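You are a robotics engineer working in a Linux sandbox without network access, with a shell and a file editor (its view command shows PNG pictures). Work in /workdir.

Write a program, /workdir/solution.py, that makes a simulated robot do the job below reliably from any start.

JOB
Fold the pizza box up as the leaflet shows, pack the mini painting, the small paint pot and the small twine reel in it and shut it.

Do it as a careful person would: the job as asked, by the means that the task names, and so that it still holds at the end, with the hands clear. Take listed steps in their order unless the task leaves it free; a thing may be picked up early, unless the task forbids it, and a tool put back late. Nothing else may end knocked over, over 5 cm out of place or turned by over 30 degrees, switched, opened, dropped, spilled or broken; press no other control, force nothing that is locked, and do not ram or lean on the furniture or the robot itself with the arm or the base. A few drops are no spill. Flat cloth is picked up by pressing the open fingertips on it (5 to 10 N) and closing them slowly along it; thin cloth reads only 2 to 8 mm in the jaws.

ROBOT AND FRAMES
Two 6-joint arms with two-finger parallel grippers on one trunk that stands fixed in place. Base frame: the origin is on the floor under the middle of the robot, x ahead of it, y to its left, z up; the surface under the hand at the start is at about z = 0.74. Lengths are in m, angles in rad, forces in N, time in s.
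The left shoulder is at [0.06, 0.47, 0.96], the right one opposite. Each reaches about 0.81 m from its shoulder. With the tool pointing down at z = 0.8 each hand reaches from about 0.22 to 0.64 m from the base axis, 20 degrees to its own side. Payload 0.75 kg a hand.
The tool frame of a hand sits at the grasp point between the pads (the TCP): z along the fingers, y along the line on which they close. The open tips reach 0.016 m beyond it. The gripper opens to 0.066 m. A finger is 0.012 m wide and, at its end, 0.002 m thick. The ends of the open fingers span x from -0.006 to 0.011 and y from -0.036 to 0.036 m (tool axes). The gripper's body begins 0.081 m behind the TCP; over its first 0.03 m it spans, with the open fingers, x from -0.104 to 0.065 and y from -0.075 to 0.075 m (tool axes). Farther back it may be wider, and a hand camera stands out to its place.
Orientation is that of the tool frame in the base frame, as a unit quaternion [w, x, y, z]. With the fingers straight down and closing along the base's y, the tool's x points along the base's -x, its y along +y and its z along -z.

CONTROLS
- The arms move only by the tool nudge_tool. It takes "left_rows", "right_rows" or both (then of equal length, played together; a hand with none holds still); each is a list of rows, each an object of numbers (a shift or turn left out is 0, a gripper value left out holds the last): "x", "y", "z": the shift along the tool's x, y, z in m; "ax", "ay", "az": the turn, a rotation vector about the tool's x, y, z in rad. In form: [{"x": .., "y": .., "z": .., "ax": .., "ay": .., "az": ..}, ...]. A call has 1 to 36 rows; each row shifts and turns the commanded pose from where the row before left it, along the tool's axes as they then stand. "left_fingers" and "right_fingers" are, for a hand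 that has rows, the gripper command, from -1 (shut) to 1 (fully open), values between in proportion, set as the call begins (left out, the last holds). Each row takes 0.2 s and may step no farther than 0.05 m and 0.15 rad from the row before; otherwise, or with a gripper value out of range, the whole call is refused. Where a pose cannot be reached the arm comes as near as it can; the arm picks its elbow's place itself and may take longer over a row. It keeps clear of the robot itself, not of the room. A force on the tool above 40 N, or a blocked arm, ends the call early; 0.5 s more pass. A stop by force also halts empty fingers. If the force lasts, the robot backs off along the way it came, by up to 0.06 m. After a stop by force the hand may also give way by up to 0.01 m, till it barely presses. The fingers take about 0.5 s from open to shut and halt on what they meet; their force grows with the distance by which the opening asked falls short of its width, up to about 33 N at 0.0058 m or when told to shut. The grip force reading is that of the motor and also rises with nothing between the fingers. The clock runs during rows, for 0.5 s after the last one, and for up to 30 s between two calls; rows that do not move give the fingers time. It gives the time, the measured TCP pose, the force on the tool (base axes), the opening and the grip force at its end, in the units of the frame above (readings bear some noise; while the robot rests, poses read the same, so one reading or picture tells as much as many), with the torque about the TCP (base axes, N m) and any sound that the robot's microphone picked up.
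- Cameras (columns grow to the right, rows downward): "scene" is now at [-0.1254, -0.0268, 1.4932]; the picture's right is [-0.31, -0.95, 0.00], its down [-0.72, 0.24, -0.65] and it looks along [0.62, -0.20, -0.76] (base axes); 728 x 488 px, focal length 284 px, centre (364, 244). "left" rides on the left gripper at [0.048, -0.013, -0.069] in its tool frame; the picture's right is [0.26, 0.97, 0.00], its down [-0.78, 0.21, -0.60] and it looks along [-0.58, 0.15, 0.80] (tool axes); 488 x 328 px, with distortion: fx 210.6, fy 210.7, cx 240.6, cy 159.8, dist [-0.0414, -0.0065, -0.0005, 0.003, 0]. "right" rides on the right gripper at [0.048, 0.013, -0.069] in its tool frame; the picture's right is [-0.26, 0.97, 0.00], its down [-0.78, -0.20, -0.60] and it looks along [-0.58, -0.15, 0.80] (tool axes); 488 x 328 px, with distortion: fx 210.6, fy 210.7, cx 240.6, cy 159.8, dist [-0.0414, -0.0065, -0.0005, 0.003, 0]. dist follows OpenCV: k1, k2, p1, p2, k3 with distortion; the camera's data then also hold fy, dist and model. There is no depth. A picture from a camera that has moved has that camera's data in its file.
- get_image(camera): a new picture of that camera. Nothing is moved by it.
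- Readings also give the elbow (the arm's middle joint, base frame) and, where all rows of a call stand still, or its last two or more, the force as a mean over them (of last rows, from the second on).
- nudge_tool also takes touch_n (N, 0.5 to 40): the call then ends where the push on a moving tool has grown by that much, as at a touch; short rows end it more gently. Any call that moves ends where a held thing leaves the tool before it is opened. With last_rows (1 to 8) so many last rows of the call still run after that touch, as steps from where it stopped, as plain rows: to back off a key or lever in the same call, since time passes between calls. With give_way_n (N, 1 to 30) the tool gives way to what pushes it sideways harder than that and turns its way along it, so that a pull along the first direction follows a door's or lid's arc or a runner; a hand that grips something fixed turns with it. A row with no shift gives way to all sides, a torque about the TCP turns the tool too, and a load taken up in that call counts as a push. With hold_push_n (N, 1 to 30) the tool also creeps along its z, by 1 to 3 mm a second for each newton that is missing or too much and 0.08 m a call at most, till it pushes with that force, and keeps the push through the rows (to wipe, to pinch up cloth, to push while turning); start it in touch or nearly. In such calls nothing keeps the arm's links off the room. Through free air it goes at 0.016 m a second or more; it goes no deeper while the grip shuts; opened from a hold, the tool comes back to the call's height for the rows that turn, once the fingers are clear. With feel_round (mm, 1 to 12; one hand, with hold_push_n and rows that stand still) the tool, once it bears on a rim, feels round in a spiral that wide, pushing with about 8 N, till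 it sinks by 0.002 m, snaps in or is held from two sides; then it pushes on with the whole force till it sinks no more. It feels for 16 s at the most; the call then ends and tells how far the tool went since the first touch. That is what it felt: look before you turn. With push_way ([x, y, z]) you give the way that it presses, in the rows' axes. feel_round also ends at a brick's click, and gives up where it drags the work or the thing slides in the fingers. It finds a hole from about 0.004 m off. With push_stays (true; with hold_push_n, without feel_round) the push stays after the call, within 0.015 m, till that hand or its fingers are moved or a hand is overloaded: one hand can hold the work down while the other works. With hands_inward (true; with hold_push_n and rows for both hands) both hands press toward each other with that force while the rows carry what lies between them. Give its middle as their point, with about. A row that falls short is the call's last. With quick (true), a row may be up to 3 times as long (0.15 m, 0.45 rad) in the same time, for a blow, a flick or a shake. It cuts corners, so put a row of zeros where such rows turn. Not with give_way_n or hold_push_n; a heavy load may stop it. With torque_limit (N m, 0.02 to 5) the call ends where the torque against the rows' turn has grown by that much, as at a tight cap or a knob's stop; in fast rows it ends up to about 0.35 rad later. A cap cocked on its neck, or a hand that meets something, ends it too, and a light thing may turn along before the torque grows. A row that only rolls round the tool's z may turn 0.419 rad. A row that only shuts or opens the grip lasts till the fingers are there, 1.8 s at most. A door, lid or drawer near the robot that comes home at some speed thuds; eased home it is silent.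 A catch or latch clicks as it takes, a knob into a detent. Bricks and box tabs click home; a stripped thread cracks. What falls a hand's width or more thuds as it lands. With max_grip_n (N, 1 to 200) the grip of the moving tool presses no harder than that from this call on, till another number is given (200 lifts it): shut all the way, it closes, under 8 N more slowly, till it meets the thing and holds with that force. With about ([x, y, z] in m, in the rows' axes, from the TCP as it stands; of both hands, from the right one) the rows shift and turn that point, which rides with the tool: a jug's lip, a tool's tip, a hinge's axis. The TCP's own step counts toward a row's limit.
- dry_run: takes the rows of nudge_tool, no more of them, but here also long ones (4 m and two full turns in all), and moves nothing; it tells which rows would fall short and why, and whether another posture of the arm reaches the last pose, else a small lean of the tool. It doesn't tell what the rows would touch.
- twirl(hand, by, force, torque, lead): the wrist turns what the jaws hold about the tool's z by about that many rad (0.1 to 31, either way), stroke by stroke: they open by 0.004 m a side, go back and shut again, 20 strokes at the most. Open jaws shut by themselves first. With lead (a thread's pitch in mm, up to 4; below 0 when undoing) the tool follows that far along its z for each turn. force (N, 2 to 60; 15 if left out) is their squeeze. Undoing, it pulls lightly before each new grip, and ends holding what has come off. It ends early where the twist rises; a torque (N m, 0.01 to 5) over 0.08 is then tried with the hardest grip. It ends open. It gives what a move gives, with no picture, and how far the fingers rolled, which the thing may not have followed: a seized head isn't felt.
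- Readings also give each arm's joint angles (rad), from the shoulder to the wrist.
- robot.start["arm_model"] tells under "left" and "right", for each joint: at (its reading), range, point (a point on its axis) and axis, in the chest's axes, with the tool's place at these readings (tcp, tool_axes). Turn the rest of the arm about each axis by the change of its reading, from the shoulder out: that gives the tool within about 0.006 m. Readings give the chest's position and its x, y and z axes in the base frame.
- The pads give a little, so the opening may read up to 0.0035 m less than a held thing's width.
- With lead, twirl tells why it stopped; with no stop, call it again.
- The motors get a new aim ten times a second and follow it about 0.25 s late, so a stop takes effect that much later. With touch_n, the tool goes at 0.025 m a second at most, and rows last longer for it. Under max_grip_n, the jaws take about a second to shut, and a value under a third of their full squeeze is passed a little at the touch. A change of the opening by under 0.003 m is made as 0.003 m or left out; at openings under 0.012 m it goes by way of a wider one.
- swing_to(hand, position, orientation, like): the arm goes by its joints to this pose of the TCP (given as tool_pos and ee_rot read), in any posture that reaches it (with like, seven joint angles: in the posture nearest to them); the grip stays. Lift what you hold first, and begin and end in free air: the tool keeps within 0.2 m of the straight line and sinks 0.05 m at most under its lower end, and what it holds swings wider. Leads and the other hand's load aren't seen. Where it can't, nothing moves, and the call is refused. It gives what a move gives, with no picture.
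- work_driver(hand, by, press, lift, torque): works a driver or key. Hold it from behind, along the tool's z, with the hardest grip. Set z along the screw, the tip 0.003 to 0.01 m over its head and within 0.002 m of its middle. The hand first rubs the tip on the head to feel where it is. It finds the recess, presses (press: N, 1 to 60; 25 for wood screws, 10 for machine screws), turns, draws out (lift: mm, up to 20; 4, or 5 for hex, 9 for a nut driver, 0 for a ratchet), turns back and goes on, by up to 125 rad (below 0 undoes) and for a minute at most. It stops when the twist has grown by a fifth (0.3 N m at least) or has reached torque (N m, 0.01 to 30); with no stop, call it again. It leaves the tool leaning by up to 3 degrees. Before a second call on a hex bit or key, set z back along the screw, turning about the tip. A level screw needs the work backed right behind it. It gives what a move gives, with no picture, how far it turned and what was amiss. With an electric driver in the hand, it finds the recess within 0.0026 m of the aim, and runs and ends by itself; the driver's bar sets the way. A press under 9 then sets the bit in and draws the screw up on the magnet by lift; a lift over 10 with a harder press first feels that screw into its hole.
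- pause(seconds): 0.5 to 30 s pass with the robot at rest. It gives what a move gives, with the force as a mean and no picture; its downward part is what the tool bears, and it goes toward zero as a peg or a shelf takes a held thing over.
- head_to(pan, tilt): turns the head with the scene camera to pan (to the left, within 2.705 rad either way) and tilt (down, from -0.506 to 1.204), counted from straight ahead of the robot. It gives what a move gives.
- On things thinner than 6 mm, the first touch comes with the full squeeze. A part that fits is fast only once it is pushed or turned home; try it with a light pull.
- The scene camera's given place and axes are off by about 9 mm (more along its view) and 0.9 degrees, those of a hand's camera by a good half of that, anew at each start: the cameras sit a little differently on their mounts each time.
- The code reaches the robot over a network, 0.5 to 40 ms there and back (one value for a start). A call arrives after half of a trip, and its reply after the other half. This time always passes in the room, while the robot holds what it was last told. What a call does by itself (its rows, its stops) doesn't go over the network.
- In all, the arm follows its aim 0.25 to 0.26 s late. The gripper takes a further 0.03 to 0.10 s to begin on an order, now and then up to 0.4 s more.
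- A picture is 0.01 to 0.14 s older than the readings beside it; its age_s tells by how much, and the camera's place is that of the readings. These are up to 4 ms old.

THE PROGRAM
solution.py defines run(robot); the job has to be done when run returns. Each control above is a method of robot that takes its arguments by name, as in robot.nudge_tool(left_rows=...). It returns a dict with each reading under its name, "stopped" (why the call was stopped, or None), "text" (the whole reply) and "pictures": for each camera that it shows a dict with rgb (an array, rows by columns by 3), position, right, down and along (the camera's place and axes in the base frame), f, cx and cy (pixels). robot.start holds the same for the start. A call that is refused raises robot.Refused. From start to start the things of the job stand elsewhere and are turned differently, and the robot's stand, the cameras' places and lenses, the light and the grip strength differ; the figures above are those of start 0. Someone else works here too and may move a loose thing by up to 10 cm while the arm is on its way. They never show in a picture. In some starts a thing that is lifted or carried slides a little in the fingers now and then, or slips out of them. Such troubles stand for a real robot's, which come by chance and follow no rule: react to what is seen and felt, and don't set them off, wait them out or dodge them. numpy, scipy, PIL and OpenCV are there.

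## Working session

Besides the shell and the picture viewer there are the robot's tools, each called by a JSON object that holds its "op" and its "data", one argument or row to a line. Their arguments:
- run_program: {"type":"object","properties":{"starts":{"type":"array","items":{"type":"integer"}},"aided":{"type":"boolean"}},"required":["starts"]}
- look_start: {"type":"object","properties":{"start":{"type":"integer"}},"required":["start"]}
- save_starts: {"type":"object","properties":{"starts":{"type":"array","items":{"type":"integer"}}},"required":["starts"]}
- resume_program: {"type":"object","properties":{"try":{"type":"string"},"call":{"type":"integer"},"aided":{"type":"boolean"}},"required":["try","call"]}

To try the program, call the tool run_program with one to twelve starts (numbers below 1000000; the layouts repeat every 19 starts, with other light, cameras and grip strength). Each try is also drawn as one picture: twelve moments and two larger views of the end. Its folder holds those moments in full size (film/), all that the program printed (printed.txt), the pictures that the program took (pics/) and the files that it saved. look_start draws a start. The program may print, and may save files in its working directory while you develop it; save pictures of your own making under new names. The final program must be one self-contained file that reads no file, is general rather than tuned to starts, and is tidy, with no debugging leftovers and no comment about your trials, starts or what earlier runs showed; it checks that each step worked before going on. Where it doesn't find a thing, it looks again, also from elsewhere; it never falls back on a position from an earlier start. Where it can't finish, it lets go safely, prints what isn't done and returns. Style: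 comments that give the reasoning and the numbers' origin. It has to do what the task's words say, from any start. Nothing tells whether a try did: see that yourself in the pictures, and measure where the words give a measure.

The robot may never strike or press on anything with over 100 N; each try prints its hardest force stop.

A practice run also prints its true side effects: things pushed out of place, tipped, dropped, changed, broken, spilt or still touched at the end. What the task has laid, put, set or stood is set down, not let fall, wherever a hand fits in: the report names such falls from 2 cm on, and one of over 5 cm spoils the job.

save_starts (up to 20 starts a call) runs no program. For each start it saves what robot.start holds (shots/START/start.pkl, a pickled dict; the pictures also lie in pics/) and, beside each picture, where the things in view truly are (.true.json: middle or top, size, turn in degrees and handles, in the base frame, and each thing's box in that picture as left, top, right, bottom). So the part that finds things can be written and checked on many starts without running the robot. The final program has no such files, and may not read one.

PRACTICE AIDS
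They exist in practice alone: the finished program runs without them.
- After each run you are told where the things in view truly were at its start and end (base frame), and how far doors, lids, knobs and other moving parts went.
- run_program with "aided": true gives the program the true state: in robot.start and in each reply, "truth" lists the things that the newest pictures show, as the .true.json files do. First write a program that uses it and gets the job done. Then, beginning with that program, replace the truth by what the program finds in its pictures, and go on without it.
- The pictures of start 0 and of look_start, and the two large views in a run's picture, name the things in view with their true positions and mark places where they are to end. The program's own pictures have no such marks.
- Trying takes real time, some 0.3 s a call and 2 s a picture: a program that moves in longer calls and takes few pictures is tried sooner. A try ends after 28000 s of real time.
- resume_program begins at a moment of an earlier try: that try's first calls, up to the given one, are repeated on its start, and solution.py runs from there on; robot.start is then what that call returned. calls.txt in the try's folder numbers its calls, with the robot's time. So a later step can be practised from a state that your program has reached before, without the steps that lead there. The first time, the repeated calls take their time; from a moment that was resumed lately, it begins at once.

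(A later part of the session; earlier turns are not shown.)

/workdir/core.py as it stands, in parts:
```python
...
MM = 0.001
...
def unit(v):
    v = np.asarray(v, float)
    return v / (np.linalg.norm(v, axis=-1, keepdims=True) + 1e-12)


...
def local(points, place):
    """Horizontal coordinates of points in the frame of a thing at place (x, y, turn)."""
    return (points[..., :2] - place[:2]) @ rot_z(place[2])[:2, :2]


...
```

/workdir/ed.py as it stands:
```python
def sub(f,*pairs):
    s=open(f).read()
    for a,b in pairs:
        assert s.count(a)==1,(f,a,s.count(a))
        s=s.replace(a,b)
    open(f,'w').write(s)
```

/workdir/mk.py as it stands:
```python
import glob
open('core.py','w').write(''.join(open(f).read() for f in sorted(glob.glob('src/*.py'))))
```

```bash
cd /workdir && sed -n '14,82p' src/g_pack.py; echo ...; sed -n '/def hemmed_in/,/def steps/p' src/g_pack.py; awk 'length>120' core.py; python3 -m pyflakes core.py 2>&1 | head; head -8 core.py
```

```text
class Thing:
    """Something to pack. Seen from above it is a rectangle of `half` its length and width, or a disc of `radius`.

    looks(rgb) gives where its colour shows, and a measure that is higher on it than round it by 1 or
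    more; with `sides` that goes for its side faces too. spot is its place in the box (mm)."""

    def __init__(self, name, height, spot, looks, sides=True, half=(0.0, 0.0), radius=0.0):
        self.name, self.height, self.spot, self.looks, self.sides = name, height, spot, looks, sides
        self.half, self.radius = np.array(half), radius
        self.across = 2 * (half[1] + radius)
        self.ways = np.radians(np.arange(0, 360, 15 if radius else 180))    # the turns at which it can be held
        if radius:
            self.normals = circle(1.0)
            self.outline = self.normals * radius
        else:
            self.normals = np.repeat([[1, 0], [0, 1], [-1, 0], [0, -1]], 8, axis=0)
            along = np.tile(np.linspace(-0.8, 0.8, 8), 4)[:, None]
            self.outline = (self.normals + along * self.normals[:, ::-1]) * half
        self.place = None       # x, y and turn
        self.fallen = False     # it was lifted and has not been set down on its spot
        self.askew = False      # it was last seen not lying flat
        self.tumbled = False    # a disc that has fallen: it may stand on its rim, and yet look flat

    def find(self, shot, camera, near, reach, others=()):
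        """Slides its outline over a top view within `reach` m of `near`. Tells whether it was found.

        It is not looked for on the `others`: the flower on the painting is as white as the pot."""
        cell, top = 0.002 if shot.name == "scene" else 0.001, TABLE + CARD + self.height
        n, pad = int(reach / cell), int(0.1 / cell)
        steps = np.arange(-n - pad, n + pad + 1) * cell
        rgb = level_view(shot.rgb, camera, near[0] + steps, near[1] + steps, top)
        (coloured, view), edges = self.looks(rgb), edge_directions(rgb)
        foot = camera.on_level(camera.project(np.r_[near[:2], TABLE + CARD]), top)[0, :2] - near[:2]
        foot = np.clip(foot, -0.035, 0.035) * self.sides
        turns = np.radians([0] if self.radius else range(0, 180, 4))
        scores = np.zeros((len(turns), 2 * n + 1, 2 * n + 1), np.float32)

        def slid(image, point):
            i, j = np.round(point / cell).astype(int) + pad
            return image[i:, j:][:2 * n + 1, :2 * n + 1]

        # A sheen can take a thing's colour away, but not its edges: both count.
        for score, turn in zip(scores, rot_z(turns)[:, :2, :2]):
            for point, normal in zip(self.outline @ turn.T, self.normals @ turn.T):
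                inner, outer = (slid(view, point + foot * (normal @ foot > 0) + k * cell * normal) for k in (-2, 2))
                along = (slid(edges, point) * complex(*normal).conjugate() ** 2).real
                score += (0.3 * np.nan_to_num(np.clip(inner - outer, -1, 1)) + 0.7 * along) / len(self.outline)
        likely = cv2.blur(coloured.astype(np.float32), (int(0.036 / cell),) * 2)[pad:-pad, pad:-pad] > 0.03
        places = np.dstack(np.meshgrid(*(near[:2, None] + steps[pad:-pad]), TABLE, indexing="ij"))
        for other in others:
            likely &= other.room_at(places) > 0.005
        scores *= likely
        self.askew = scores.max() < 0.5 and self.fallen and shot.name == "scene"
        if self.askew:      # it then has another outline, but is still a patch of its colour with none round it
            view, size = np.nan_to_num(view), np.linalg.norm(self.half) + self.radius
            inner, outer = ([slid(view, point) for point in circle(radius)] for radius in (0.35 * size, size + 0.016))
            away = np.linalg.norm(local(places, near), axis=-1)     # of two such patches the nearer is taken
            scores = (np.minimum(np.mean(inner, 0) - np.max(outer, 0), 1) - away)[None] * likely
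            self.tumbled = bool(self.radius)
        if scores.max() < 0.5:      # the things score 0.6 and more, what else is on the table about 0.3
            return False
        # The best fit is a plateau some cells wide: take its middle.
        best = np.argwhere(scores > scores.max() - 0.05)
        best = best[np.abs(best - np.unravel_index(scores.argmax(), scores.shape))[:, 1:].max(1) < 6]
        turn = np.angle(np.exp(2j * turns[best[:, 0]]).sum()) / 2
        middle = np.r_[near[:2] + (best[:, 1:].mean(0) - n) * cell, top]
        if self.askew and not self.radius:      # the middle of a painting that leans on a wall is some 4 cm up
            middle = camera.on_level(camera.project(middle), TABLE + 0.04)[0]
        self.place = np.r_[middle[:2], turn]
...
    def hemmed_in(self, thing, missed):
        """Whether a thing leans on a wall, or lies so that the jaws would land on one or take it along.

        By the box, that is also taken to be why the last try has `missed` it."""
        if thing.askew and not thing.radius:
            return True
        by_box = np.abs(local(thing.place, self.box.place)).max() < 0.145       # the open hand's width from the wall
        return by_box and (missed or self.room_to_hold(thing, thing.place, thing.place[2] + thing.ways).max() < 0)

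    def draw_free(self, thing):
        """Draws a thing away from the nearest walls, with the shut fingertips on its top."""
        arm, at = self.left, np.r_[local(thing.place, self.box.place), 0] / MM
        away = unit(at) * np.sign(np.abs(at).max() - 90)
        turn = np.arctan2(*(thing.place - arm.shoulder)[1::-1]) - self.box.place[2]
        poses = [Pose(at + 6 * away + UP * (CARD + thing.height) / MM, holding(turn, lean)) for lean in LEANS]
        pose = max(poses, key=lambda pose: min(arm.ease(arm.inverse(*pose.tool(self.box.place))), 0.25))
        self.approach(arm, pose, 0.0)
        with contextlib.suppress(Stopped):      # a thing that leans is met sooner
            self.follow(arm, [pose.at_height(pose.at[2] + 8)], step=0.008, touch_n=12)
        met, pull = pose.at_height(self.where(arm)[2] - 8), 1.5 * away - 4 * UP
        self.push(arm, [met.but(force=-UP * f) for f in (1.5, 3, 4)])
        self.push(arm, blended([met.but(force=pull), pose.but(pose.at + 22 * away, pull)], 0.005))

    def holds(self, thing):
        return (thing.height if thing.tumbled else thing.across) - 0.007 < self.left.width < thing.across + 0.007

    def take(self, thing, R):
        """Looks from just over the thing, since it may have been moved, and lifts it if it is still there."""
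        arm = self.left

        def over(z, back=0.0):
            """Drawn `back` along the fingers, the hand has the thing in its camera's view."""
            return np.r_[thing.place[:2], TABLE + z * MM] - R @ (GRIP + [0, 0, back / -R[2, 2]]), R

        turn = thing.place[2]
        self.travel(arm, arm.reach(*over(HOVER)), OPEN)
        for z, back in ((GRIP_HEIGHT + 15, 0.05), (GRIP_HEIGHT + 10, 0.025)):
            self.move(arm, [over(z, back)] * 2)
            seen = self.find_from_hand(thing, thing.place, 0.025)
            if not (seen or thing.tumbled) or abs(wrap(2 * (thing.place[2] - turn))) > 0.5:
                return
        self.move(arm, [over(GRIP_HEIGHT, 0.025)] + [over(GRIP_HEIGHT)] * 2, step=0.007)
        self.grip(arm, 0.0, max_grip_n=16)
        self.grip(arm, 0.0)
        if self.holds(thing):
            self.carrying, thing.fallen = True, True    # till it has been set down
            self.move(arm, [over(HOVER)])

    def set_down(self, thing, pose):
        arm = self.left
        self.approach(arm, pose, None)
        self.follow(arm, [pose.at_height(pose.at[2] + 8)], step=0.008)
        # It may have slid in the fingers: go on a little, with a light push.
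        self.push(arm, [pose.but(force=-UP * 1.5)] + [pose.but(pose.at - 3 * UP, -UP * 3)] * 2)
        thing.fallen = not self.holds(thing)
        thing.place = np.r_[(self.box.origin + self.box.R @ pose.at * MM)[:2], 0]

    def lay_flat(self, thing, lean):
        """Stands a tumbled disc in the empty front of the box with its axis along u, and pushes it over.

        The opening tells whether the jaws hold its faces. If it lies flat, the fingertips pass over it."""
        arm, (u, v) = self.left, (-15, 38)
        by_faces = arm.width < thing.across - 0.01
        self.set_down(thing, Pose((u, v, GRIP_HEIGHT - 1), holding(-np.pi / 2 * by_faces, lean), GRIP))
        self.let_go(thing)
        thing.fallen = True
        sweep = [Pose((u + along, v, 36), holding(-np.pi / 2, LEANS[2])) for along in (-30, 15)]
        self.approach(arm, sweep[0], 0.0)
        self.follow(arm, sweep, step=0.006)
        thing.tumbled = False

    def let_go(self, thing):
        """Opens a little and lifts the hand; a thing that is still in the air is lowered first."""
        arm = self.left
        if self.carrying and thing.radius and not self.holds(thing):
            thing.tumbled = True
        self.carrying = False
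        if thing.fallen and self.holds(thing):
            p, R = arm.pose()
            with contextlib.suppress(Stopped):
                self.move(arm, [(np.r_[p[:2], TABLE + GRIP_HEIGHT * MM + (R @ -GRIP)[2]], R)], step=0.005, touch_n=15)
        if thing.fallen:
            thing.place = np.r_[arm.pose()[0][:2], 0]
        width = min(OPEN, max(arm.width, thing.across) + 0.014)
        with contextlib.suppress(Stopped):
            self.grip(arm, width, max_grip_n=200)
        self.withdraw(arm, width)

    def pack(self):
        """Puts the things in, in the order named, till one look shows all of them in the box."""
        spots = [Pose((*thing.spot, GRIP_HEIGHT), holding(np.radians(-75), LEANS[2 + (thing.spot[1] < 0)]), GRIP)
                 for thing in self.things]
        missed = False
        for _ in range(16):
            for arm in self.arms.values():
                self.park(arm)
            self.look()
            for thing in self.things:
                self.locate(thing)
            left_over = [thing for thing in self.things if thing.fallen or not thing.lies_in(self.box)]
            if not left_over:
                return
            if self.make_room([[(self.left, spots)]]):
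                continue
            thing = left_over[0]
            (R, pose), hemmed = self.plan_holds(thing), self.hemmed_in(thing, missed)
            try:
                with contextlib.suppress(Stopped):
                    if hemmed:
                        self.draw_free(thing)
                    else:
                        self.take(thing, R)
                missed = thing.fallen and not (hemmed or self.carrying)
                for _ in range(3):      # a stop on the way does no harm as long as it is still in the jaws
                    if self.carrying and thing.fallen and self.holds(thing):
                        with contextlib.suppress(Stopped):
                            if thing.tumbled:
                                self.lay_flat(thing, np.arccos(-R[2, 2]))
                            else:
                                self.set_down(thing, pose)
            finally:
                self.let_go(thing)
        raise Stuck("the %s is not in the box" % left_over[0].name)

    def steps(self):
python3.13: No module named pyflakes
"""Folds a pizza box from its flat blank as the leaflet shows, packs three things in it and shuts it.

The blank is known as a set of hinged panels. Before any work the errors of the cameras and of the
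joint readings are measured on it. Every fold is then made with poses in the box's own frame, the
panels' angles are measured on new pictures, and what fell short is done again."""

import collections
import contextlib
```

```bash
cd /workdir && python3 - <<'E'
from ed import sub
sub('src/g_pack.py',
('''        """Whether a thing leans on a wall, or lies so that the jaws would land on one or take it along.

        By the box, that is also taken to be why the last try has `missed` it."""
''','''        """Whether a thing leans on a wall, or lies so that the jaws would land on one or take it along.

        A thing by the box that the last grasp has `missed` counts too: the same grasp would miss again."""
'''),
('''< 0.145       # the open hand's width from the wall
''','''< 0.145       # the walls, and half the open hand
'''),
('''        """Draws a thing away from the nearest walls, with the shut fingertips on its top."""
        arm, at = self.left, np.r_[local(thing.place, self.box.place), 0] / MM
        away = unit(at) * np.sign(np.abs(at).max() - 90)
''','''        """Draws a thing away from the nearest walls by a finger's room, with the shut fingertips on its top.

        They press lightly, so that the thing slides and not the box."""
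        arm, at = self.left, np.r_[local(thing.place, self.box.place), 0] / MM
        away = unit(at) * np.sign(np.abs(at).max() - 90)    # the walls stand 90 mm from the middle
'''),
('''        The opening tells whether the jaws hold its faces. If it lies flat, the fingertips pass over it."""
''','''        The opening tells whether the jaws hold its faces. The fingertips sweep halfway between its
        heights on the rim and flat (48 and 24 mm), so they pass over it if it already lies flat."""
'''),
('''        thing.fallen = True
        sweep''','''        thing.fallen = True     # it is not on its spot yet
        sweep'''))
E
python3 mk.py; awk 'length>120' core.py; cp core.py solution.py; cp core.py old/core_151.py; python3 -c "import solution"; for s in 1140 1142 1143 1145 1147 1149 1150 1152 1153 1155 1157 1158; do echo -n "$s:$((s%19)) "; done
```

```text
1140:0 1142:2 1143:3 1145:5 1147:7 1149:9 1150:10 1152:12 1153:13 1155:15 1157:17 1158:18 
```

{"op": "run_program", "data": {
  "starts": [1140,1142,1143,1145,1147,1149,1150,1152,1153,1155,1157,1158]
}}

```text
start 1140: the program ran to its end; ended at 1442 s after 1001 calls; force stops 7, the hardest at 40 N; side effects: none; picture: runs/151_start1140/film.png
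truly, at the start (base frame, m): pizza box middle [0.372, -0.217, 0.741], turned -175.0 degrees; mini painting middle [0.451, 0.087, 0.752], turned -99.0 degrees; pizza box inside top [0.373, -0.219, 0.743], turned -175.0 degrees; small paint pot middle [0.362, 0.102, 0.754], turned -99.0 degrees; small twine reel middle [0.285, 0.115, 0.754], turned -99.0 degrees; kit tray middle [0.372, 0.1, 0.745], turned -99.0 degrees; pizza box right side middle [0.257, -0.228, 0.741], turned to 0.0 degrees (shut 90.0, open 0.0); pizza box inner wall middle [0.356, -0.043, 0.741], turned to 0.0 degrees (shut 90.0, open 0.0); pizza box back wall middle [0.384, -0.338, 0.741], turned to -0.0 degrees (shut 90.0, open 0.0); pizza box front wall middle [0.361, -0.097, 0.741], turned to -0.0 degrees (shut 90.0, open 0.0); pizza box right back ear middle [0.269, -0.348, 0.741], turned to 0.0 degrees (shut 90.0, open 0.0); pizza box left side middle [0.488, -0.207, 0.741], turned to 0.0 degrees (shut 90.0, open 0.0); pizza box wall top middle [0.359, -0.07, 0.741], turned to -0.0 degrees (shut 90.0, open 0.0); pizza box right front ear middle [0.246, -0.106, 0.741], turned to -0.0 degrees (shut 90.0, open 0.0); pizza box left back ear middle [0.499, -0.326, 0.741], turned to 0.0 degrees (shut 90.0, open 0.0); pizza box left front ear middle [0.476, -0.085, 0.741], turned to -0.0 degrees (shut 90.0, open 0.0)
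truly, at the end (base frame, m): pizza box middle [0.303, -0.193, 0.741], turned 174.0 degrees; mini painting middle [0.269, -0.22, 0.751], turned 173.0 degrees; pizza box inside top [0.303, -0.195, 0.743], turned 174.0 degrees; small paint pot middle [0.335, -0.222, 0.753], turned 14.0 degrees; small twine reel middle [0.315, -0.148, 0.753], turned 89.0 degrees; pizza box back wall middle [0.293, -0.29, 0.766], turned to 87.5 degrees (shut 90.0, open 0.0); pizza box left back ear middle [0.358, -0.293, 0.766], turned to 89.6 degrees (shut 90.0, open 0.0); pizza box right back ear middle [0.229, -0.279, 0.766], turned to 89.6 degrees (shut 90.0, open 0.0); yellow t-shirt middle [0.515, 0.355, 0.762], its own corners (two of the hem, then the upper outer ends) [[0.565, 0.379, 0.743], [0.511, 0.35, 0.742], [0.482, 0.417, 0.741], [0.559, 0.24, 0.741]], the middle of its top edge [0.47, 0.32, 0.742], 22% lying open; pizza box lid middle [0.303, -0.2, 0.786], turned to 94.5 degrees (shut 90.0, open 0.0); pizza box left lid wing middle [0.389, -0.207, 0.767], turned to 91.7 degrees (shut 90.0, open 0.0); pizza box left side middle [0.395, -0.203, 0.766], turned to 89.6 degrees (shut 90.0, open 0.0); pizza box right lid wing middle [0.216, -0.189, 0.767], turned to 90.0 degrees (shut 90.0, open 0.0)
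truly, parts that move: pizza box right side turns from 90 (shut) to 0 (open) degrees: 0 at the start, 0 to 145.2 on the way, 89.6 at the end; pizza box inner wall turns from 90 (shut) to 0 (open) degrees: 0 at the start, -0.1 to 109.2 on the way, 94 at the end; pizza box back wall turns from 90 (shut) to 0 (open) degrees: -0 at the start, -0.2 to 90.5 on the way, 87.5 at the end; pizza box front wall turns from 90 (shut) to 0 (open) degrees: -0 at the start, -0.2 to 91 on the way, 89.4 at the end; pizza box right back ear turns from 90 (shut) to 0 (open) degrees: 0 at the start, -24.5 to 172 on the way, 89.6 at the end; pizza box left side turns from 90 (shut) to 0 (open) degrees: 0 at the start, 0 to 147.7 on the way, 89.6 at the end; pizza box wall top turns from 90 (shut) to 0 (open) degrees: -0 at the start, -0.2 to 97.5 on the way, 85.1 at the end; pizza box right front ear turns from 90 (shut) to 0 (open) degrees: -0 at the start, -24.5 to 163.6 on the way, 89.6 at the end
Done after 88 s: finding the blank
Done after 214 s: the far side wall
Done after 375 s: the near side wall
Done after 430 s: the near back ear
Done after 497 s: the far back ear
Done after 535 s: the far front ear
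Done after 594 s: the near front ear
Done after 650 s: the front wall
Done after 722 s: the inner wall
Done after 864 s: the far wing
Done after 1028 s: the near wing
Done after 1133 s: the flap
Done after 1217 s: the back wall
Done after 1353 s: the packing
Done after 1442 s: shutting the lid
The box is folded, packed and shut.

start 1142: the program ran to its end; ended at 1336 s after 956 calls; force stops 6, the hardest at 40 N; side effects: none; picture: runs/151_start1142/film.png
truly, at the start (base frame, m): pizza box middle [0.33, -0.053, 0.741], turned 157.0 degrees; mini painting middle [0.394, 0.238, 0.752], turned 107.0 degrees; pizza box inside top [0.33, -0.054, 0.743], turned 157.0 degrees; small paint pot middle [0.481, 0.264, 0.754], turned 107.0 degrees; small twine reel middle [0.555, 0.286, 0.754], turned 107.0 degrees; pizza box left side middle [0.437, -0.097, 0.741], turned to 0.0 degrees (shut 90.0, open 0.0); pizza box back wall middle [0.284, -0.164, 0.741], turned to -0.0 degrees (shut 90.0, open 0.0); pizza box front wall middle [0.377, 0.059, 0.741], turned to -0.0 degrees (shut 90.0, open 0.0); pizza box right side middle [0.223, -0.009, 0.741], turned to 0.0 degrees (shut 90.0, open 0.0); pizza box left back ear middle [0.391, -0.208, 0.741], turned to 0.0 degrees (shut 90.0, open 0.0); pizza box wall top middle [0.387, 0.084, 0.741], turned to -0.0 degrees (shut 90.0, open 0.0); pizza box left front ear middle [0.484, 0.016, 0.741], turned to -0.0 degrees (shut 90.0, open 0.0); pizza box inner wall middle [0.397, 0.109, 0.741], turned to 0.0 degrees (shut 90.0, open 0.0); pizza box right front ear middle [0.27, 0.104, 0.741], turned to -0.0 degrees (shut 90.0, open 0.0); yellow t-shirt middle [0.515, 0.505, 0.762], its own corners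 (two of the hem, then the upper outer ends) [[0.566, 0.528, 0.743], [0.511, 0.499, 0.742], [0.483, 0.567, 0.741], [0.559, 0.39, 0.741]], the middle of its top edge [0.47, 0.47, 0.742], 22% lying open; box leaflet middle [0.645, -0.14, 0.873], turned -87.0 degrees
truly, at the end (base frame, m): pizza box middle [0.352, -0.088, 0.741], turned 178.0 degrees; mini painting middle [0.32, -0.123, 0.751], turned 178.0 degrees; pizza box inside top [0.352, -0.09, 0.743], turned 178.0 degrees; small paint pot middle [0.392, -0.114, 0.753], turned 46.0 degrees; small twine reel middle [0.361, -0.047, 0.753], turned -1.0 degrees; yellow t-shirt middle [0.515, 0.505, 0.762], its own corners (two of the hem, then the upper outer ends) [[0.566, 0.528, 0.743], [0.511, 0.499, 0.742], [0.483, 0.567, 0.741], [0.559, 0.39, 0.741]], the middle of its top edge [0.47, 0.47, 0.742], 22% lying open; kit tray middle [0.471, 0.261, 0.745], turned 107.0 degrees; pizza box back wall middle [0.349, -0.186, 0.766], turned to 87.7 degrees (shut 90.0, open 0.0)
truly, parts that move: pizza box left side turns from 90 (shut) to 0 (open) degrees: 0 at the start, 0 to 149.6 on the way, 89.6 at the end; pizza box back wall turns from 90 (shut) to 0 (open) degrees: -0 at the start, -0.3 to 90.5 on the way, 87.7 at the end; pizza box front wall turns from 90 (shut) to 0 (open) degrees: -0 at the start, -0.5 to 91.3 on the way, 89.5 at the end; pizza box right side turns from 90 (shut) to 0 (open) degrees: 0 at the start, 0 to 145.3 on the way, 89.6 at the end; pizza box left back ear turns from 90 (shut) to 0 (open) degrees: 0 at the start, -33 to 172 on the way, 89.9 at the end; pizza box wall top turns from 90 (shut) to 0 (open) degrees: -0 at the start, -0.2 to 96.7 on the way, 81.9 at the end; pizza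 box left front ear turns from 90 (shut) to 0 (open) degrees: -0 at the start, -32.5 to 165.4 on the way, 89.6 at the end; pizza box inner wall turns from 90 (shut) to 0 (open) degrees: 0 at the start, 0 to 110 on the way, 97.2 at the end
Done after 86 s: finding the blank
Done after 210 s: the far side wall
Done after 426 s: the near side wall
Done after 484 s: the near back ear
Done after 519 s: the far back ear
Done after 579 s: the far front ear
Done after 636 s: the near front ear
Done after 684 s: the front wall
Done after 747 s: the inner wall
Done after 861 s: the far wing
Done after 975 s: the near wing
Done after 1040 s: the flap
Done after 1132 s: the back wall
Done after 1249 s: the packing
Done after 1336 s: shutting the lid
The box is folded, packed and shut.

start 1143: the program ran to its end; ended at 1381 s after 986 calls; force stops 1, the hardest at 40 N; side effects: none; picture: runs/151_start1143/film.png
truly, at the start (base frame, m): pizza box middle [0.418, -0.153, 0.741], turned -171.0 degrees; mini painting middle [0.332, 0.159, 0.752], turned 97.0 degrees; pizza box inside top [0.418, -0.154, 0.743], turned -171.0 degrees; small paint pot middle [0.421, 0.169, 0.754], turned 97.0 degrees; small twine reel middle [0.499, 0.178, 0.754], turned 97.0 degrees; kit tray middle [0.411, 0.168, 0.745], turned 97.0 degrees; pizza box inner wall middle [0.391, 0.02, 0.741], turned to 0.0 degrees (shut 90.0, open 0.0); pizza box wall top middle [0.395, -0.006, 0.741], turned to -0.0 degrees (shut 90.0, open 0.0); pizza box right front ear middle [0.285, -0.05, 0.741], turned to -0.0 degrees (shut 90.0, open 0.0); pizza box front wall middle [0.399, -0.033, 0.741], turned to -0.0 degrees (shut 90.0, open 0.0); pizza box right side middle [0.304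, -0.171, 0.741], turned to 0.0 degrees (shut 90.0, open 0.0); pizza box left front ear middle [0.513, -0.014, 0.741], turned to -0.0 degrees (shut 90.0, open 0.0); yellow t-shirt middle [0.565, 0.405, 0.762], its own corners (two of the hem, then the upper outer ends) [[0.616, 0.428, 0.743], [0.561, 0.399, 0.742], [0.533, 0.467, 0.741], [0.609, 0.29, 0.741]], the middle of its top edge [0.52, 0.37, 0.742], 22% lying open; pizza box right back ear middle [0.322, -0.289, 0.741], turned to 0.0 degrees (shut 90.0, open 0.0); pizza box back wall middle [0.437, -0.272, 0.741], turned to -0.0 degrees (shut 90.0, open 0.0); pizza box left side middle [0.532, -0.135, 0.741], turned to 0.0 degrees (shut 90.0, open 0.0)
truly, at the end (base frame, m): pizza box middle [0.347, -0.153, 0.741], turned 178.0 degrees; mini painting middle [0.315, -0.187, 0.751], turned 178.0 degrees; pizza box inside top [0.347, -0.155, 0.743], turned 178.0 degrees; small paint pot middle [0.378, -0.178, 0.753], turned 49.0 degrees; small twine reel middle [0.356, -0.11, 0.753], turned 64.0 degrees; yellow t-shirt middle [0.565, 0.405, 0.762], its own corners (two of the hem, then the upper outer ends) [[0.616, 0.428, 0.743], [0.561, 0.399, 0.742], [0.533, 0.467, 0.741], [0.609, 0.29, 0.741]], the middle of its top edge [0.52, 0.37, 0.742], 22% lying open; pizza box back wall middle [0.343, -0.251, 0.766], turned to 87.5 degrees (shut 90.0, open 0.0); pizza box right back ear middle [0.279, -0.244, 0.765], turned to 89.5 degrees (shut 90.0, open 0.0); pizza box left back ear middle [0.408, -0.249, 0.766], turned to 89.6 degrees (shut 90.0, open 0.0)
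truly, parts that move: pizza box inner wall turns from 90 (shut) to 0 (open) degrees: 0 at the start, 0 to 109.6 on the way, 97.9 at the end; pizza box wall top turns from 90 (shut) to 0 (open) degrees: -0 at the start, -0.2 to 97.2 on the way, 81.2 at the end; pizza box right front ear turns from 90 (shut) to 0 (open) degrees: -0 at the start, -75 to 168.8 on the way, 89.6 at the end; pizza box front wall turns from 90 (shut) to 0 (open) degrees: -0 at the start, -1.7 to 92.4 on the way, 89.5 at the end; pizza box right side turns from 90 (shut) to 0 (open) degrees: 0 at the start, 0 to 161.7 on the way, 91 at the end; pizza box left front ear turns from 90 (shut) to 0 (open) degrees: -0 at the start, -23.9 to 167.9 on the way, 89.6 at the end; pizza box right back ear turns from 90 (shut) to 0 (open) degrees: 0 at the start, -75.4 to 172 on the way, 89.5 at the end; pizza box back wall turns from 90 (shut) to 0 (open) degrees: -0 at the start, -0.4 to 90.7 on the way, 87.5 at the end
Done after 82 s: finding the blank
Done after 193 s: the far side wall
Done after 351 s: the near side wall
Done after 443 s: the near back ear
Done after 478 s: the far back ear
Done after 539 s: the far front ear
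Done after 598 s: the near front ear
Done after 647 s: the front wall
Done after 760 s: the inner wall
Done after 878 s: the far wing
Done after 991 s: the near wing
Done after 1077 s: the flap
Done after 1186 s: the back wall
Done after 1294 s: the packing
Done after 1381 s: shutting the lid
The box is folded, packed and shut.

start 1145: the program ran to its end; ended at 1406 s after 997 calls; force stops 4, the hardest at 42 N; side effects: none; picture: runs/151_start1145/film.png
truly, at the start (base frame, m): pizza box middle [0.293, -0.194, 0.741], turned 177.0 degrees; mini painting middle [0.38, 0.159, 0.752], turned 73.0 degrees; pizza box inside top [0.293, -0.196, 0.743], turned 177.0 degrees; small paint pot middle [0.466, 0.133, 0.754], turned 73.0 degrees; small twine reel middle [0.541, 0.111, 0.754], turned 73.0 degrees; kit tray middle [0.457, 0.136, 0.745], turned 73.0 degrees; pizza box inner wall middle [0.302, -0.02, 0.741], turned to 0.0 degrees (shut 90.0, open 0.0); pizza box wall top middle [0.3, -0.046, 0.741], turned to -0.0 degrees (shut 90.0, open 0.0); pizza box left front ear middle [0.415, -0.078, 0.741], turned to -0.0 degrees (shut 90.0, open 0.0); pizza box front wall middle [0.299, -0.074, 0.741], turned to -0.0 degrees (shut 90.0, open 0.0); pizza box right front ear middle [0.184, -0.067, 0.741], turned to -0.0 degrees (shut 90.0, open 0.0); yellow t-shirt middle [0.465, 0.405, 0.762], its own corners (two of the hem, then the upper outer ends) [[0.515, 0.429, 0.743], [0.461, 0.399, 0.742], [0.432, 0.467, 0.741], [0.509, 0.29, 0.741]], the middle of its top edge [0.419, 0.37, 0.742], 22% lying open; pizza box right side middle [0.178, -0.189, 0.741], turned to 0.0 degrees (shut 90.0, open 0.0); pizza box left side middle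 [0.409, -0.2, 0.741], turned to 0.0 degrees (shut 90.0, open 0.0); pizza box back wall middle [0.287, -0.315, 0.741], turned to -0.0 degrees (shut 90.0, open 0.0); pizza box right back ear middle [0.172, -0.309, 0.741], turned to 0.0 degrees (shut 90.0, open 0.0)
truly, at the end (base frame, m): pizza box middle [0.304, -0.067, 0.741], turned -172.0 degrees; mini painting middle [0.28, -0.103, 0.751], turned 6.0 degrees; pizza box inside top [0.304, -0.069, 0.743], turned -172.0 degrees; small paint pot middle [0.346, -0.087, 0.753], turned 126.0 degrees; small twine reel middle [0.308, -0.021, 0.753], turned -177.0 degrees; yellow t-shirt middle [0.465, 0.405, 0.762], its own corners (two of the hem, then the upper outer ends) [[0.515, 0.429, 0.743], [0.461, 0.399, 0.742], [0.432, 0.467, 0.741], [0.509, 0.29, 0.741]], the middle of its top edge [0.419, 0.37, 0.742], 22% lying open
truly, parts that move: pizza box inner wall turns from 90 (shut) to 0 (open) degrees: 0 at the start, 0 to 110.1 on the way, 96.6 at the end; pizza box wall top turns from 90 (shut) to 0 (open) degrees: -0 at the start, -0.2 to 97.5 on the way, 82.5 at the end; pizza box left front ear turns from 90 (shut) to 0 (open) degrees: -0 at the start, -28 to 167.6 on the way, 89.6 at the end; pizza box front wall turns from 90 (shut) to 0 (open) degrees: -0 at the start, -0.2 to 91.5 on the way, 89.4 at the end; pizza box right front ear turns from 90 (shut) to 0 (open) degrees: -0 at the start, -32.1 to 163.9 on the way, 89.6 at the end; pizza box right side turns from 90 (shut) to 0 (open) degrees: 0 at the start, 0 to 150.2 on the way, 89.5 at the end; pizza box left side turns from 90 (shut) to 0 (open) degrees: 0 at the start, 0 to 148.8 on the way, 89.5 at the end; pizza box back wall turns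 from 90 (shut) to 0 (open) degrees: -0 at the start, -0.4 to 90.6 on the way, 88.6 at the end
Done after 81 s: finding the blank
Done after 243 s: the far side wall
Done after 401 s: the near side wall
Done after 458 s: the near back ear
Done after 514 s: the far back ear
Done after 575 s: the far front ear
Done after 642 s: the near front ear
Done after 705 s: the front wall
Done after 773 s: the inner wall
Done after 886 s: the far wing
Done after 1057 s: the near wing
Done after 1141 s: the flap
Done after 1205 s: the back wall
Done after 1314 s: the packing
Done after 1406 s: shutting the lid
The box is folded, packed and shut.

start 1147: the program ran to its end; ended at 1373 s after 967 calls; force stops 4, the hardest at 40 N; side effects: none; picture: runs/151_start1147/film.png
truly, at the start (base frame, m): pizza box middle [0.327, -0.166, 0.741], turned 173.0 degrees; mini painting middle [0.442, 0.168, 0.752], turned -75.0 degrees; pizza box inside top [0.327, -0.167, 0.743], turned 173.0 degrees; small paint pot middle [0.355, 0.145, 0.754], turned -75.0 degrees; small twine reel middle [0.28, 0.125, 0.754], turned -75.0 degrees; kit tray middle [0.365, 0.148, 0.745], turned -75.0 degrees; pizza box inner wall middle [0.349, 0.008, 0.741], turned to 0.0 degrees (shut 90.0, open 0.0); pizza box wall top middle [0.346, -0.019, 0.741], turned to -0.0 degrees (shut 90.0, open 0.0); pizza box front wall middle [0.342, -0.046, 0.741], turned to -0.0 degrees (shut 90.0, open 0.0); pizza box right front ear middle [0.228, -0.03, 0.741], turned to -0.0 degrees (shut 90.0, open 0.0); pizza box left front ear middle [0.457, -0.059, 0.741], turned to -0.0 degrees (shut 90.0, open 0.0); pizza box right side middle [0.212, -0.151, 0.741], turned to 0.0 degrees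 (shut 90.0, open 0.0); yellow t-shirt middle [0.515, 0.405, 0.762], its own corners (two of the hem, then the upper outer ends) [[0.566, 0.428, 0.743], [0.511, 0.399, 0.742], [0.483, 0.467, 0.741], [0.559, 0.29, 0.741]], the middle of its top edge [0.47, 0.37, 0.742], 22% lying open; pizza box left side middle [0.442, -0.18, 0.741], turned to 0.0 degrees (shut 90.0, open 0.0); pizza box right back ear middle [0.197, -0.27, 0.741], turned to 0.0 degrees (shut 90.0, open 0.0); pizza box back wall middle [0.312, -0.285, 0.741], turned to -0.0 degrees (shut 90.0, open 0.0)
truly, at the end (base frame, m): pizza box middle [0.314, -0.171, 0.741], turned 169.0 degrees; mini painting middle [0.277, -0.195, 0.751], turned 170.0 degrees; pizza box inside top [0.314, -0.172, 0.743], turned 169.0 degrees; small paint pot middle [0.345, -0.201, 0.753], turned 20.0 degrees; small twine reel middle [0.328, -0.125, 0.753], turned -115.0 degrees; yellow t-shirt middle [0.515, 0.405, 0.762], its own corners (two of the hem, then the upper outer ends) [[0.566, 0.428, 0.743], [0.511, 0.399, 0.742], [0.483, 0.467, 0.741], [0.559, 0.29, 0.741]], the middle of its top edge [0.47, 0.37, 0.742], 22% lying open; pizza box back wall middle [0.296, -0.266, 0.766], turned to 87.5 degrees (shut 90.0, open 0.0); pizza box left back ear middle [0.36, -0.274, 0.766], turned to 89.5 degrees (shut 90.0, open 0.0); pizza box right back ear middle [0.233, -0.25, 0.766], turned to 89.6 degrees (shut 90.0, open 0.0); pizza box lid middle [0.313, -0.177, 0.786], turned to 94.5 degrees (shut 90.0, open 0.0)
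truly, parts that move: pizza box inner wall turns from 90 (shut) to 0 (open) degrees: 0 at the start, 0 to 108.2 on the way, 95.7 at the end; pizza box wall top turns from 90 (shut) to 0 (open) degrees: -0 at the start, -0.2 to 97.6 on the way, 83.4 at the end; pizza box front wall turns from 90 (shut) to 0 (open) degrees: -0 at the start, -0.6 to 90.7 on the way, 89.4 at the end; pizza box right front ear turns from 90 (shut) to 0 (open) degrees: -0 at the start, -25.4 to 168.3 on the way, 89.6 at the end; pizza box left front ear turns from 90 (shut) to 0 (open) degrees: -0 at the start, -37.6 to 166.7 on the way, 89.6 at the end; pizza box right side turns from 90 (shut) to 0 (open) degrees: 0 at the start, 0 to 145.7 on the way, 89.6 at the end; pizza box left side turns from 90 (shut) to 0 (open) degrees: 0 at the start, 0 to 151 on the way, 89.6 at the end; pizza box right back ear turns from 90 (shut) to 0 (open) degrees: 0 at the start, -25.4 to 172 on the way, 89.6 at the end
Done after 82 s: finding the blank
Done after 222 s: the far side wall
Done after 389 s: the near side wall
Done after 448 s: the near back ear
Done after 484 s: the far back ear
Done after 545 s: the far front ear
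Done after 606 s: the near front ear
Done after 634 s: the front wall
Done after 702 s: the inner wall
Done after 840 s: the far wing
Done after 972 s: the near wing
Done after 1059 s: the flap
Done after 1153 s: the back wall
Done after 1285 s: the packing
Done after 1373 s: shutting the lid
The box is folded, packed and shut.

start 1149: the program ran to its end; ended at 1304 s after 940 calls; force stops 6, the hardest at 40 N; side effects: none; picture: runs/151_start1149/film.png
truly, at the start (base frame, m): pizza box middle [0.257, -0.065, 0.741], turned -174.0 degrees; mini painting middle [0.389, 0.245, 0.752], turned 104.0 degrees; pizza box inside top [0.257, -0.066, 0.743], turned -174.0 degrees; small paint pot middle [0.477, 0.266, 0.754], turned 104.0 degrees; small twine reel middle [0.552, 0.285, 0.754], turned 104.0 degrees; yellow t-shirt middle [0.465, 0.505, 0.762], its own corners (two of the hem, then the upper outer ends) [[0.516, 0.528, 0.743], [0.461, 0.499, 0.742], [0.433, 0.567, 0.741], [0.509, 0.39, 0.741]], the middle of its top edge [0.42, 0.47, 0.742], 22% lying open; pizza box front wall middle [0.244, 0.056, 0.741], turned to -0.0 degrees (shut 90.0, open 0.0); pizza box wall top middle [0.241, 0.083, 0.741], turned to -0.0 degrees (shut 90.0, open 0.0); pizza box left side middle [0.372, -0.052, 0.741], turned to 0.0 degrees (shut 90.0, open 0.0); pizza box left front ear middle [0.358, 0.07, 0.741], turned to -0.0 degrees (shut 90.0, open 0.0); pizza box inner wall middle [0.238, 0.109, 0.741], turned to 0.0 degrees (shut 90.0, open 0.0); kit tray middle [0.467, 0.264, 0.745], turned 104.0 degrees; pizza box right side middle [0.142, -0.077, 0.741], turned to 0.0 degrees (shut 90.0, open 0.0); pizza box back wall middle [0.27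, -0.185, 0.741], turned to -0.0 degrees (shut 90.0, open 0.0); pizza box left back ear middle [0.385, -0.171, 0.741], turned to 0.0 degrees (shut 90.0, open 0.0); pizza box right back ear middle [0.156, -0.197, 0.741], turned to 0.0 degrees (shut 90.0, open 0.0)
truly, at the end (base frame, m): pizza box middle [0.326, -0.048, 0.741], turned 170.0 degrees; mini painting middle [0.291, -0.077, 0.751], turned 170.0 degrees; pizza box inside top [0.325, -0.05, 0.743], turned 170.0 degrees; small paint pot middle [0.363, -0.08, 0.753], turned 40.0 degrees; small twine reel middle [0.339, -0.008, 0.753], turned 65.0 degrees; yellow t-shirt middle [0.465, 0.505, 0.762], its own corners (two of the hem, then the upper outer ends) [[0.516, 0.528, 0.743], [0.461, 0.499, 0.742], [0.433, 0.567, 0.741], [0.509, 0.39, 0.741]], the middle of its top edge [0.42, 0.47, 0.742], 22% lying open; kit tray middle [0.467, 0.264, 0.745], turned 104.0 degrees
truly, parts that move: pizza box front wall turns from 90 (shut) to 0 (open) degrees: -0 at the start, -0.4 to 91.8 on the way, 89.4 at the end; pizza box wall top turns from 90 (shut) to 0 (open) degrees: -0 at the start, -0.2 to 96.9 on the way, 82.7 at the end; pizza box left side turns from 90 (shut) to 0 (open) degrees: 0 at the start, 0 to 148.1 on the way, 89.6 at the end; pizza box left front ear turns from 90 (shut) to 0 (open) degrees: -0 at the start, -27.5 to 168.5 on the way, 89.6 at the end; pizza box inner wall turns from 90 (shut) to 0 (open) degrees: 0 at the start, -0.1 to 109.5 on the way, 96.4 at the end; pizza box right side turns from 90 (shut) to 0 (open) degrees: 0 at the start, 0 to 147.4 on the way, 89.6 at the end; pizza box back wall turns from 90 (shut) to 0 (open) degrees: -0 at the start, -0.4 to 90.5 on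 the way, 88.1 at the end; pizza box left back ear turns from 90 (shut) to 0 (open) degrees: 0 at the start, -27.6 to 172 on the way, 90.5 at the end
Done after 86 s: finding the blank
Done after 219 s: the far side wall
Done after 416 s: the near side wall
Done after 459 s: the near back ear
Done after 524 s: the far back ear
Done after 584 s: the far front ear
Done after 641 s: the near front ear
Done after 689 s: the front wall
Done after 750 s: the inner wall
Done after 863 s: the far wing
Done after 975 s: the near wing
Done after 1040 s: the flap
Done after 1132 s: the back wall
Done after 1242 s: the packing
Done after 1304 s: shutting the lid
The box is folded, packed and shut.

start 1150: the program ran to its end; ended at 1215 s after 857 calls; force stops 3, the hardest at 40 N; side effects: none; picture: runs/151_start1150/film.png
truly, at the start (base frame, m): pizza box middle [0.386, -0.138, 0.741], turned 179.0 degrees; mini painting middle [0.401, 0.235, 0.752], turned 72.0 degrees; pizza box inside top [0.386, -0.139, 0.743], turned 179.0 degrees; small paint pot middle [0.487, 0.207, 0.754], turned 72.0 degrees; small twine reel middle [0.561, 0.183, 0.754], turned 72.0 degrees; kit tray middle [0.477, 0.21, 0.745], turned 72.0 degrees; pizza box inner wall middle [0.389, 0.037, 0.741], turned to 0.0 degrees (shut 90.0, open 0.0); pizza box wall top middle [0.388, 0.01, 0.741], turned to -0.0 degrees (shut 90.0, open 0.0); pizza box front wall middle [0.388, -0.017, 0.741], turned to -0.0 degrees (shut 90.0, open 0.0); pizza box right front ear middle [0.272, -0.013, 0.741], turned to -0.0 degrees (shut 90.0, open 0.0); pizza box right side middle [0.27, -0.135, 0.741], turned to 0.0 degrees (shut 90.0, open 0.0); pizza box left front ear middle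 [0.503, -0.017, 0.741], turned to -0.0 degrees (shut 90.0, open 0.0); pizza box right back ear middle [0.268, -0.256, 0.741], turned to 0.0 degrees (shut 90.0, open 0.0); pizza box back wall middle [0.383, -0.258, 0.741], turned to -0.0 degrees (shut 90.0, open 0.0); yellow t-shirt middle [0.565, 0.455, 0.762], its own corners (two of the hem, then the upper outer ends) [[0.616, 0.478, 0.743], [0.561, 0.449, 0.742], [0.533, 0.517, 0.741], [0.609, 0.34, 0.741]], the middle of its top edge [0.52, 0.42, 0.742], 22% lying open; pizza box left side middle [0.501, -0.14, 0.741], turned to 0.0 degrees (shut 90.0, open 0.0)
truly, at the end (base frame, m): pizza box middle [0.328, -0.049, 0.741], turned 172.0 degrees; mini painting middle [0.292, -0.084, 0.751], turned -8.0 degrees; pizza box inside top [0.328, -0.051, 0.743], turned 172.0 degrees; small paint pot middle [0.365, -0.082, 0.753], turned 21.0 degrees; small twine reel middle [0.344, -0.006, 0.753], turned 19.0 degrees; yellow t-shirt middle [0.565, 0.455, 0.762], its own corners (two of the hem, then the upper outer ends) [[0.616, 0.478, 0.743], [0.561, 0.449, 0.742], [0.533, 0.517, 0.741], [0.609, 0.34, 0.741]], the middle of its top edge [0.52, 0.42, 0.742], 22% lying open
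truly, parts that move: pizza box inner wall turns from 90 (shut) to 0 (open) degrees: 0 at the start, 0 to 108.9 on the way, 96.3 at the end; pizza box wall top turns from 90 (shut) to 0 (open) degrees: -0 at the start, -0.2 to 96.4 on the way, 82.8 at the end; pizza box front wall turns from 90 (shut) to 0 (open) degrees: -0 at the start, -0.4 to 91.2 on the way, 89.4 at the end; pizza box right front ear turns from 90 (shut) to 0 (open) degrees: -0 at the start, -27.9 to 165.9 on the way, 89.6 at the end; pizza box right side turns from 90 (shut) to 0 (open) degrees: 0 at the start, 0 to 146.6 on the way, 89.6 at the end; pizza box left front ear turns from 90 (shut) to 0 (open) degrees: -0 at the start, -24.4 to 165.7 on the way, 89.6 at the end; pizza box right back ear turns from 90 (shut) to 0 (open) degrees: 0 at the start, -27.9 to 172 on the way, 90.8 at the end; pizza box back wall turns from 90 (shut) to 0 (open) degrees: -0 at the start, -0.4 to 90.5 on the way, 88.4 at the end
Done after 90 s: finding the blank
Done after 193 s: the far side wall
Done after 337 s: the near side wall
Done after 397 s: the near back ear
Done after 432 s: the far back ear
Done after 492 s: the far front ear
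Done after 553 s: the near front ear
Done after 582 s: the front wall
Done after 657 s: the inner wall
Done after 772 s: the far wing
Done after 882 s: the near wing
Done after 956 s: the flap
Done after 1050 s: the back wall
Done after 1153 s: the packing
Done after 1215 s: shutting the lid
The box is folded, packed and shut.

start 1152: the program ran to its end; ended at 1385 s after 976 calls; force stops 6, the hardest at 45 N; side effects: none; picture: runs/151_start1152/film.png
truly, at the start (base frame, m): pizza box middle [0.368, -0.109, 0.741], turned 165.0 degrees; mini painting middle [0.455, 0.194, 0.752], turned -92.0 degrees; pizza box inside top [0.367, -0.11, 0.743], turned 165.0 degrees; small paint pot middle [0.365, 0.197, 0.754], turned -92.0 degrees; small twine reel middle [0.287, 0.199, 0.754], turned -92.0 degrees; pizza box right side middle [0.256, -0.079, 0.741], turned to 0.0 degrees (shut 90.0, open 0.0); pizza box front wall middle [0.399, 0.008, 0.741], turned to -0.0 degrees (shut 90.0, open 0.0); pizza box right front ear middle [0.287, 0.039, 0.741], turned to -0.0 degrees (shut 90.0, open 0.0); pizza box wall top middle [0.406, 0.035, 0.741], turned to -0.0 degrees (shut 90.0, open 0.0); pizza box back wall middle [0.337, -0.226, 0.741], turned to -0.0 degrees (shut 90.0, open 0.0); pizza box left side middle [0.48, -0.138, 0.741], turned to 0.0 degrees (shut 90.0, open 0.0); kit tray middle [0.375, 0.196, 0.745], turned -92.0 degrees; pizza box inner wall middle [0.412, 0.061, 0.741], turned to 0.0 degrees (shut 90.0, open 0.0); pizza box right back ear middle [0.226, -0.196, 0.741], turned to 0.0 degrees (shut 90.0, open 0.0); pizza box left front ear middle [0.511, -0.02, 0.741], turned to -0.0 degrees (shut 90.0, open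 0.0); pizza box left back ear middle [0.449, -0.254, 0.741], turned to 0.0 degrees (shut 90.0, open 0.0)
truly, at the end (base frame, m): pizza box middle [0.351, -0.118, 0.741], turned 177.0 degrees; mini painting middle [0.315, -0.153, 0.751], turned 176.0 degrees; pizza box inside top [0.351, -0.12, 0.743], turned 177.0 degrees; small paint pot middle [0.383, -0.144, 0.753], turned 26.0 degrees; small twine reel middle [0.36, -0.071, 0.753], turned 102.0 degrees; yellow t-shirt middle [0.515, 0.455, 0.762], its own corners (two of the hem, then the upper outer ends) [[0.565, 0.479, 0.743], [0.511, 0.45, 0.742], [0.482, 0.517, 0.741], [0.559, 0.34, 0.741]], the middle of its top edge [0.469, 0.42, 0.742], 22% lying open; kit tray middle [0.375, 0.196, 0.745], turned -92.0 degrees; pizza box back wall middle [0.345, -0.216, 0.766], turned to 87.6 degrees (shut 90.0, open 0.0); pizza box right back ear middle [0.281, -0.208, 0.766], turned to 89.7 degrees (shut 90.0, open 0.0); pizza box left back ear middle [0.41, -0.215, 0.766], turned to 89.6 degrees (shut 90.0, open 0.0)
truly, parts that move: pizza box right side turns from 90 (shut) to 0 (open) degrees: 0 at the start, 0 to 149.5 on the way, 89.6 at the end; pizza box front wall turns from 90 (shut) to 0 (open) degrees: -0 at the start, -0.2 to 90.7 on the way, 89.5 at the end; pizza box right front ear turns from 90 (shut) to 0 (open) degrees: -0 at the start, -31.6 to 166.1 on the way, 89.6 at the end; pizza box wall top turns from 90 (shut) to 0 (open) degrees: -0 at the start, -0.1 to 96.8 on the way, 80.6 at the end; pizza box back wall turns from 90 (shut) to 0 (open) degrees: -0 at the start, -0.4 to 90.5 on the way, 87.6 at the end; pizza box left side turns from 90 (shut) to 0 (open) degrees: 0 at the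 start, 0 to 149 on the way, 89.6 at the end; pizza box inner wall turns from 90 (shut) to 0 (open) degrees: 0 at the start, -0.1 to 109.9 on the way, 98.4 at the end; pizza box right back ear turns from 90 (shut) to 0 (open) degrees: 0 at the start, -31.8 to 172 on the way, 89.7 at the end
Done after 95 s: finding the blank
Done after 190 s: the far side wall
Done after 398 s: the near side wall
Done after 457 s: the near back ear
Done after 492 s: the far back ear
Done after 552 s: the far front ear
Done after 617 s: the near front ear
Done after 677 s: the front wall
Done after 744 s: the inner wall
Done after 860 s: the far wing
Done after 1012 s: the near wing
Done after 1099 s: the flap
Done after 1188 s: the back wall
Done after 1299 s: the packing
Done after 1386 s: shutting the lid
The box is folded, packed and shut.

start 1153: the program ran to its end; ended at 1268 s after 881 calls; force stops 2, the hardest at 40 N; side effects: none; picture: runs/151_start1153/film.png
truly, at the start (base frame, m): pizza box middle [0.385, -0.135, 0.741], turned 176.0 degrees; mini painting middle [0.361, 0.185, 0.752], turned 99.0 degrees; pizza box inside top [0.385, -0.137, 0.743], turned 176.0 degrees; small paint pot middle [0.45, 0.2, 0.754], turned 99.0 degrees; small twine reel middle [0.527, 0.213, 0.754], turned 99.0 degrees; pizza box right side middle [0.27, -0.127, 0.741], turned to 0.0 degrees (shut 90.0, open 0.0); pizza box front wall middle [0.393, -0.014, 0.741], turned to -0.0 degrees (shut 90.0, open 0.0); pizza box right front ear middle [0.278, -0.005, 0.741], turned to -0.0 degrees (shut 90.0, open 0.0); pizza box wall top middle [0.395, 0.013, 0.741], turned to -0.0 degrees (shut 90.0, open 0.0); pizza box inner wall middle [0.397, 0.04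, 0.741], turned to 0.0 degrees (shut 90.0, open 0.0); pizza box back wall middle [0.377, -0.255, 0.741], turned to -0.0 degrees (shut 90.0, open 0.0); pizza box right back ear middle [0.262, -0.247, 0.741], turned to 0.0 degrees (shut 90.0, open 0.0); pizza box left side middle [0.501, -0.143, 0.741], turned to 0.0 degrees (shut 90.0, open 0.0); pizza box left front ear middle [0.509, -0.02, 0.741], turned to -0.0 degrees (shut 90.0, open 0.0); pizza box left back ear middle [0.493, -0.262, 0.741], turned to 0.0 degrees (shut 90.0, open 0.0); kit tray middle [0.44, 0.198, 0.745], turned 99.0 degrees
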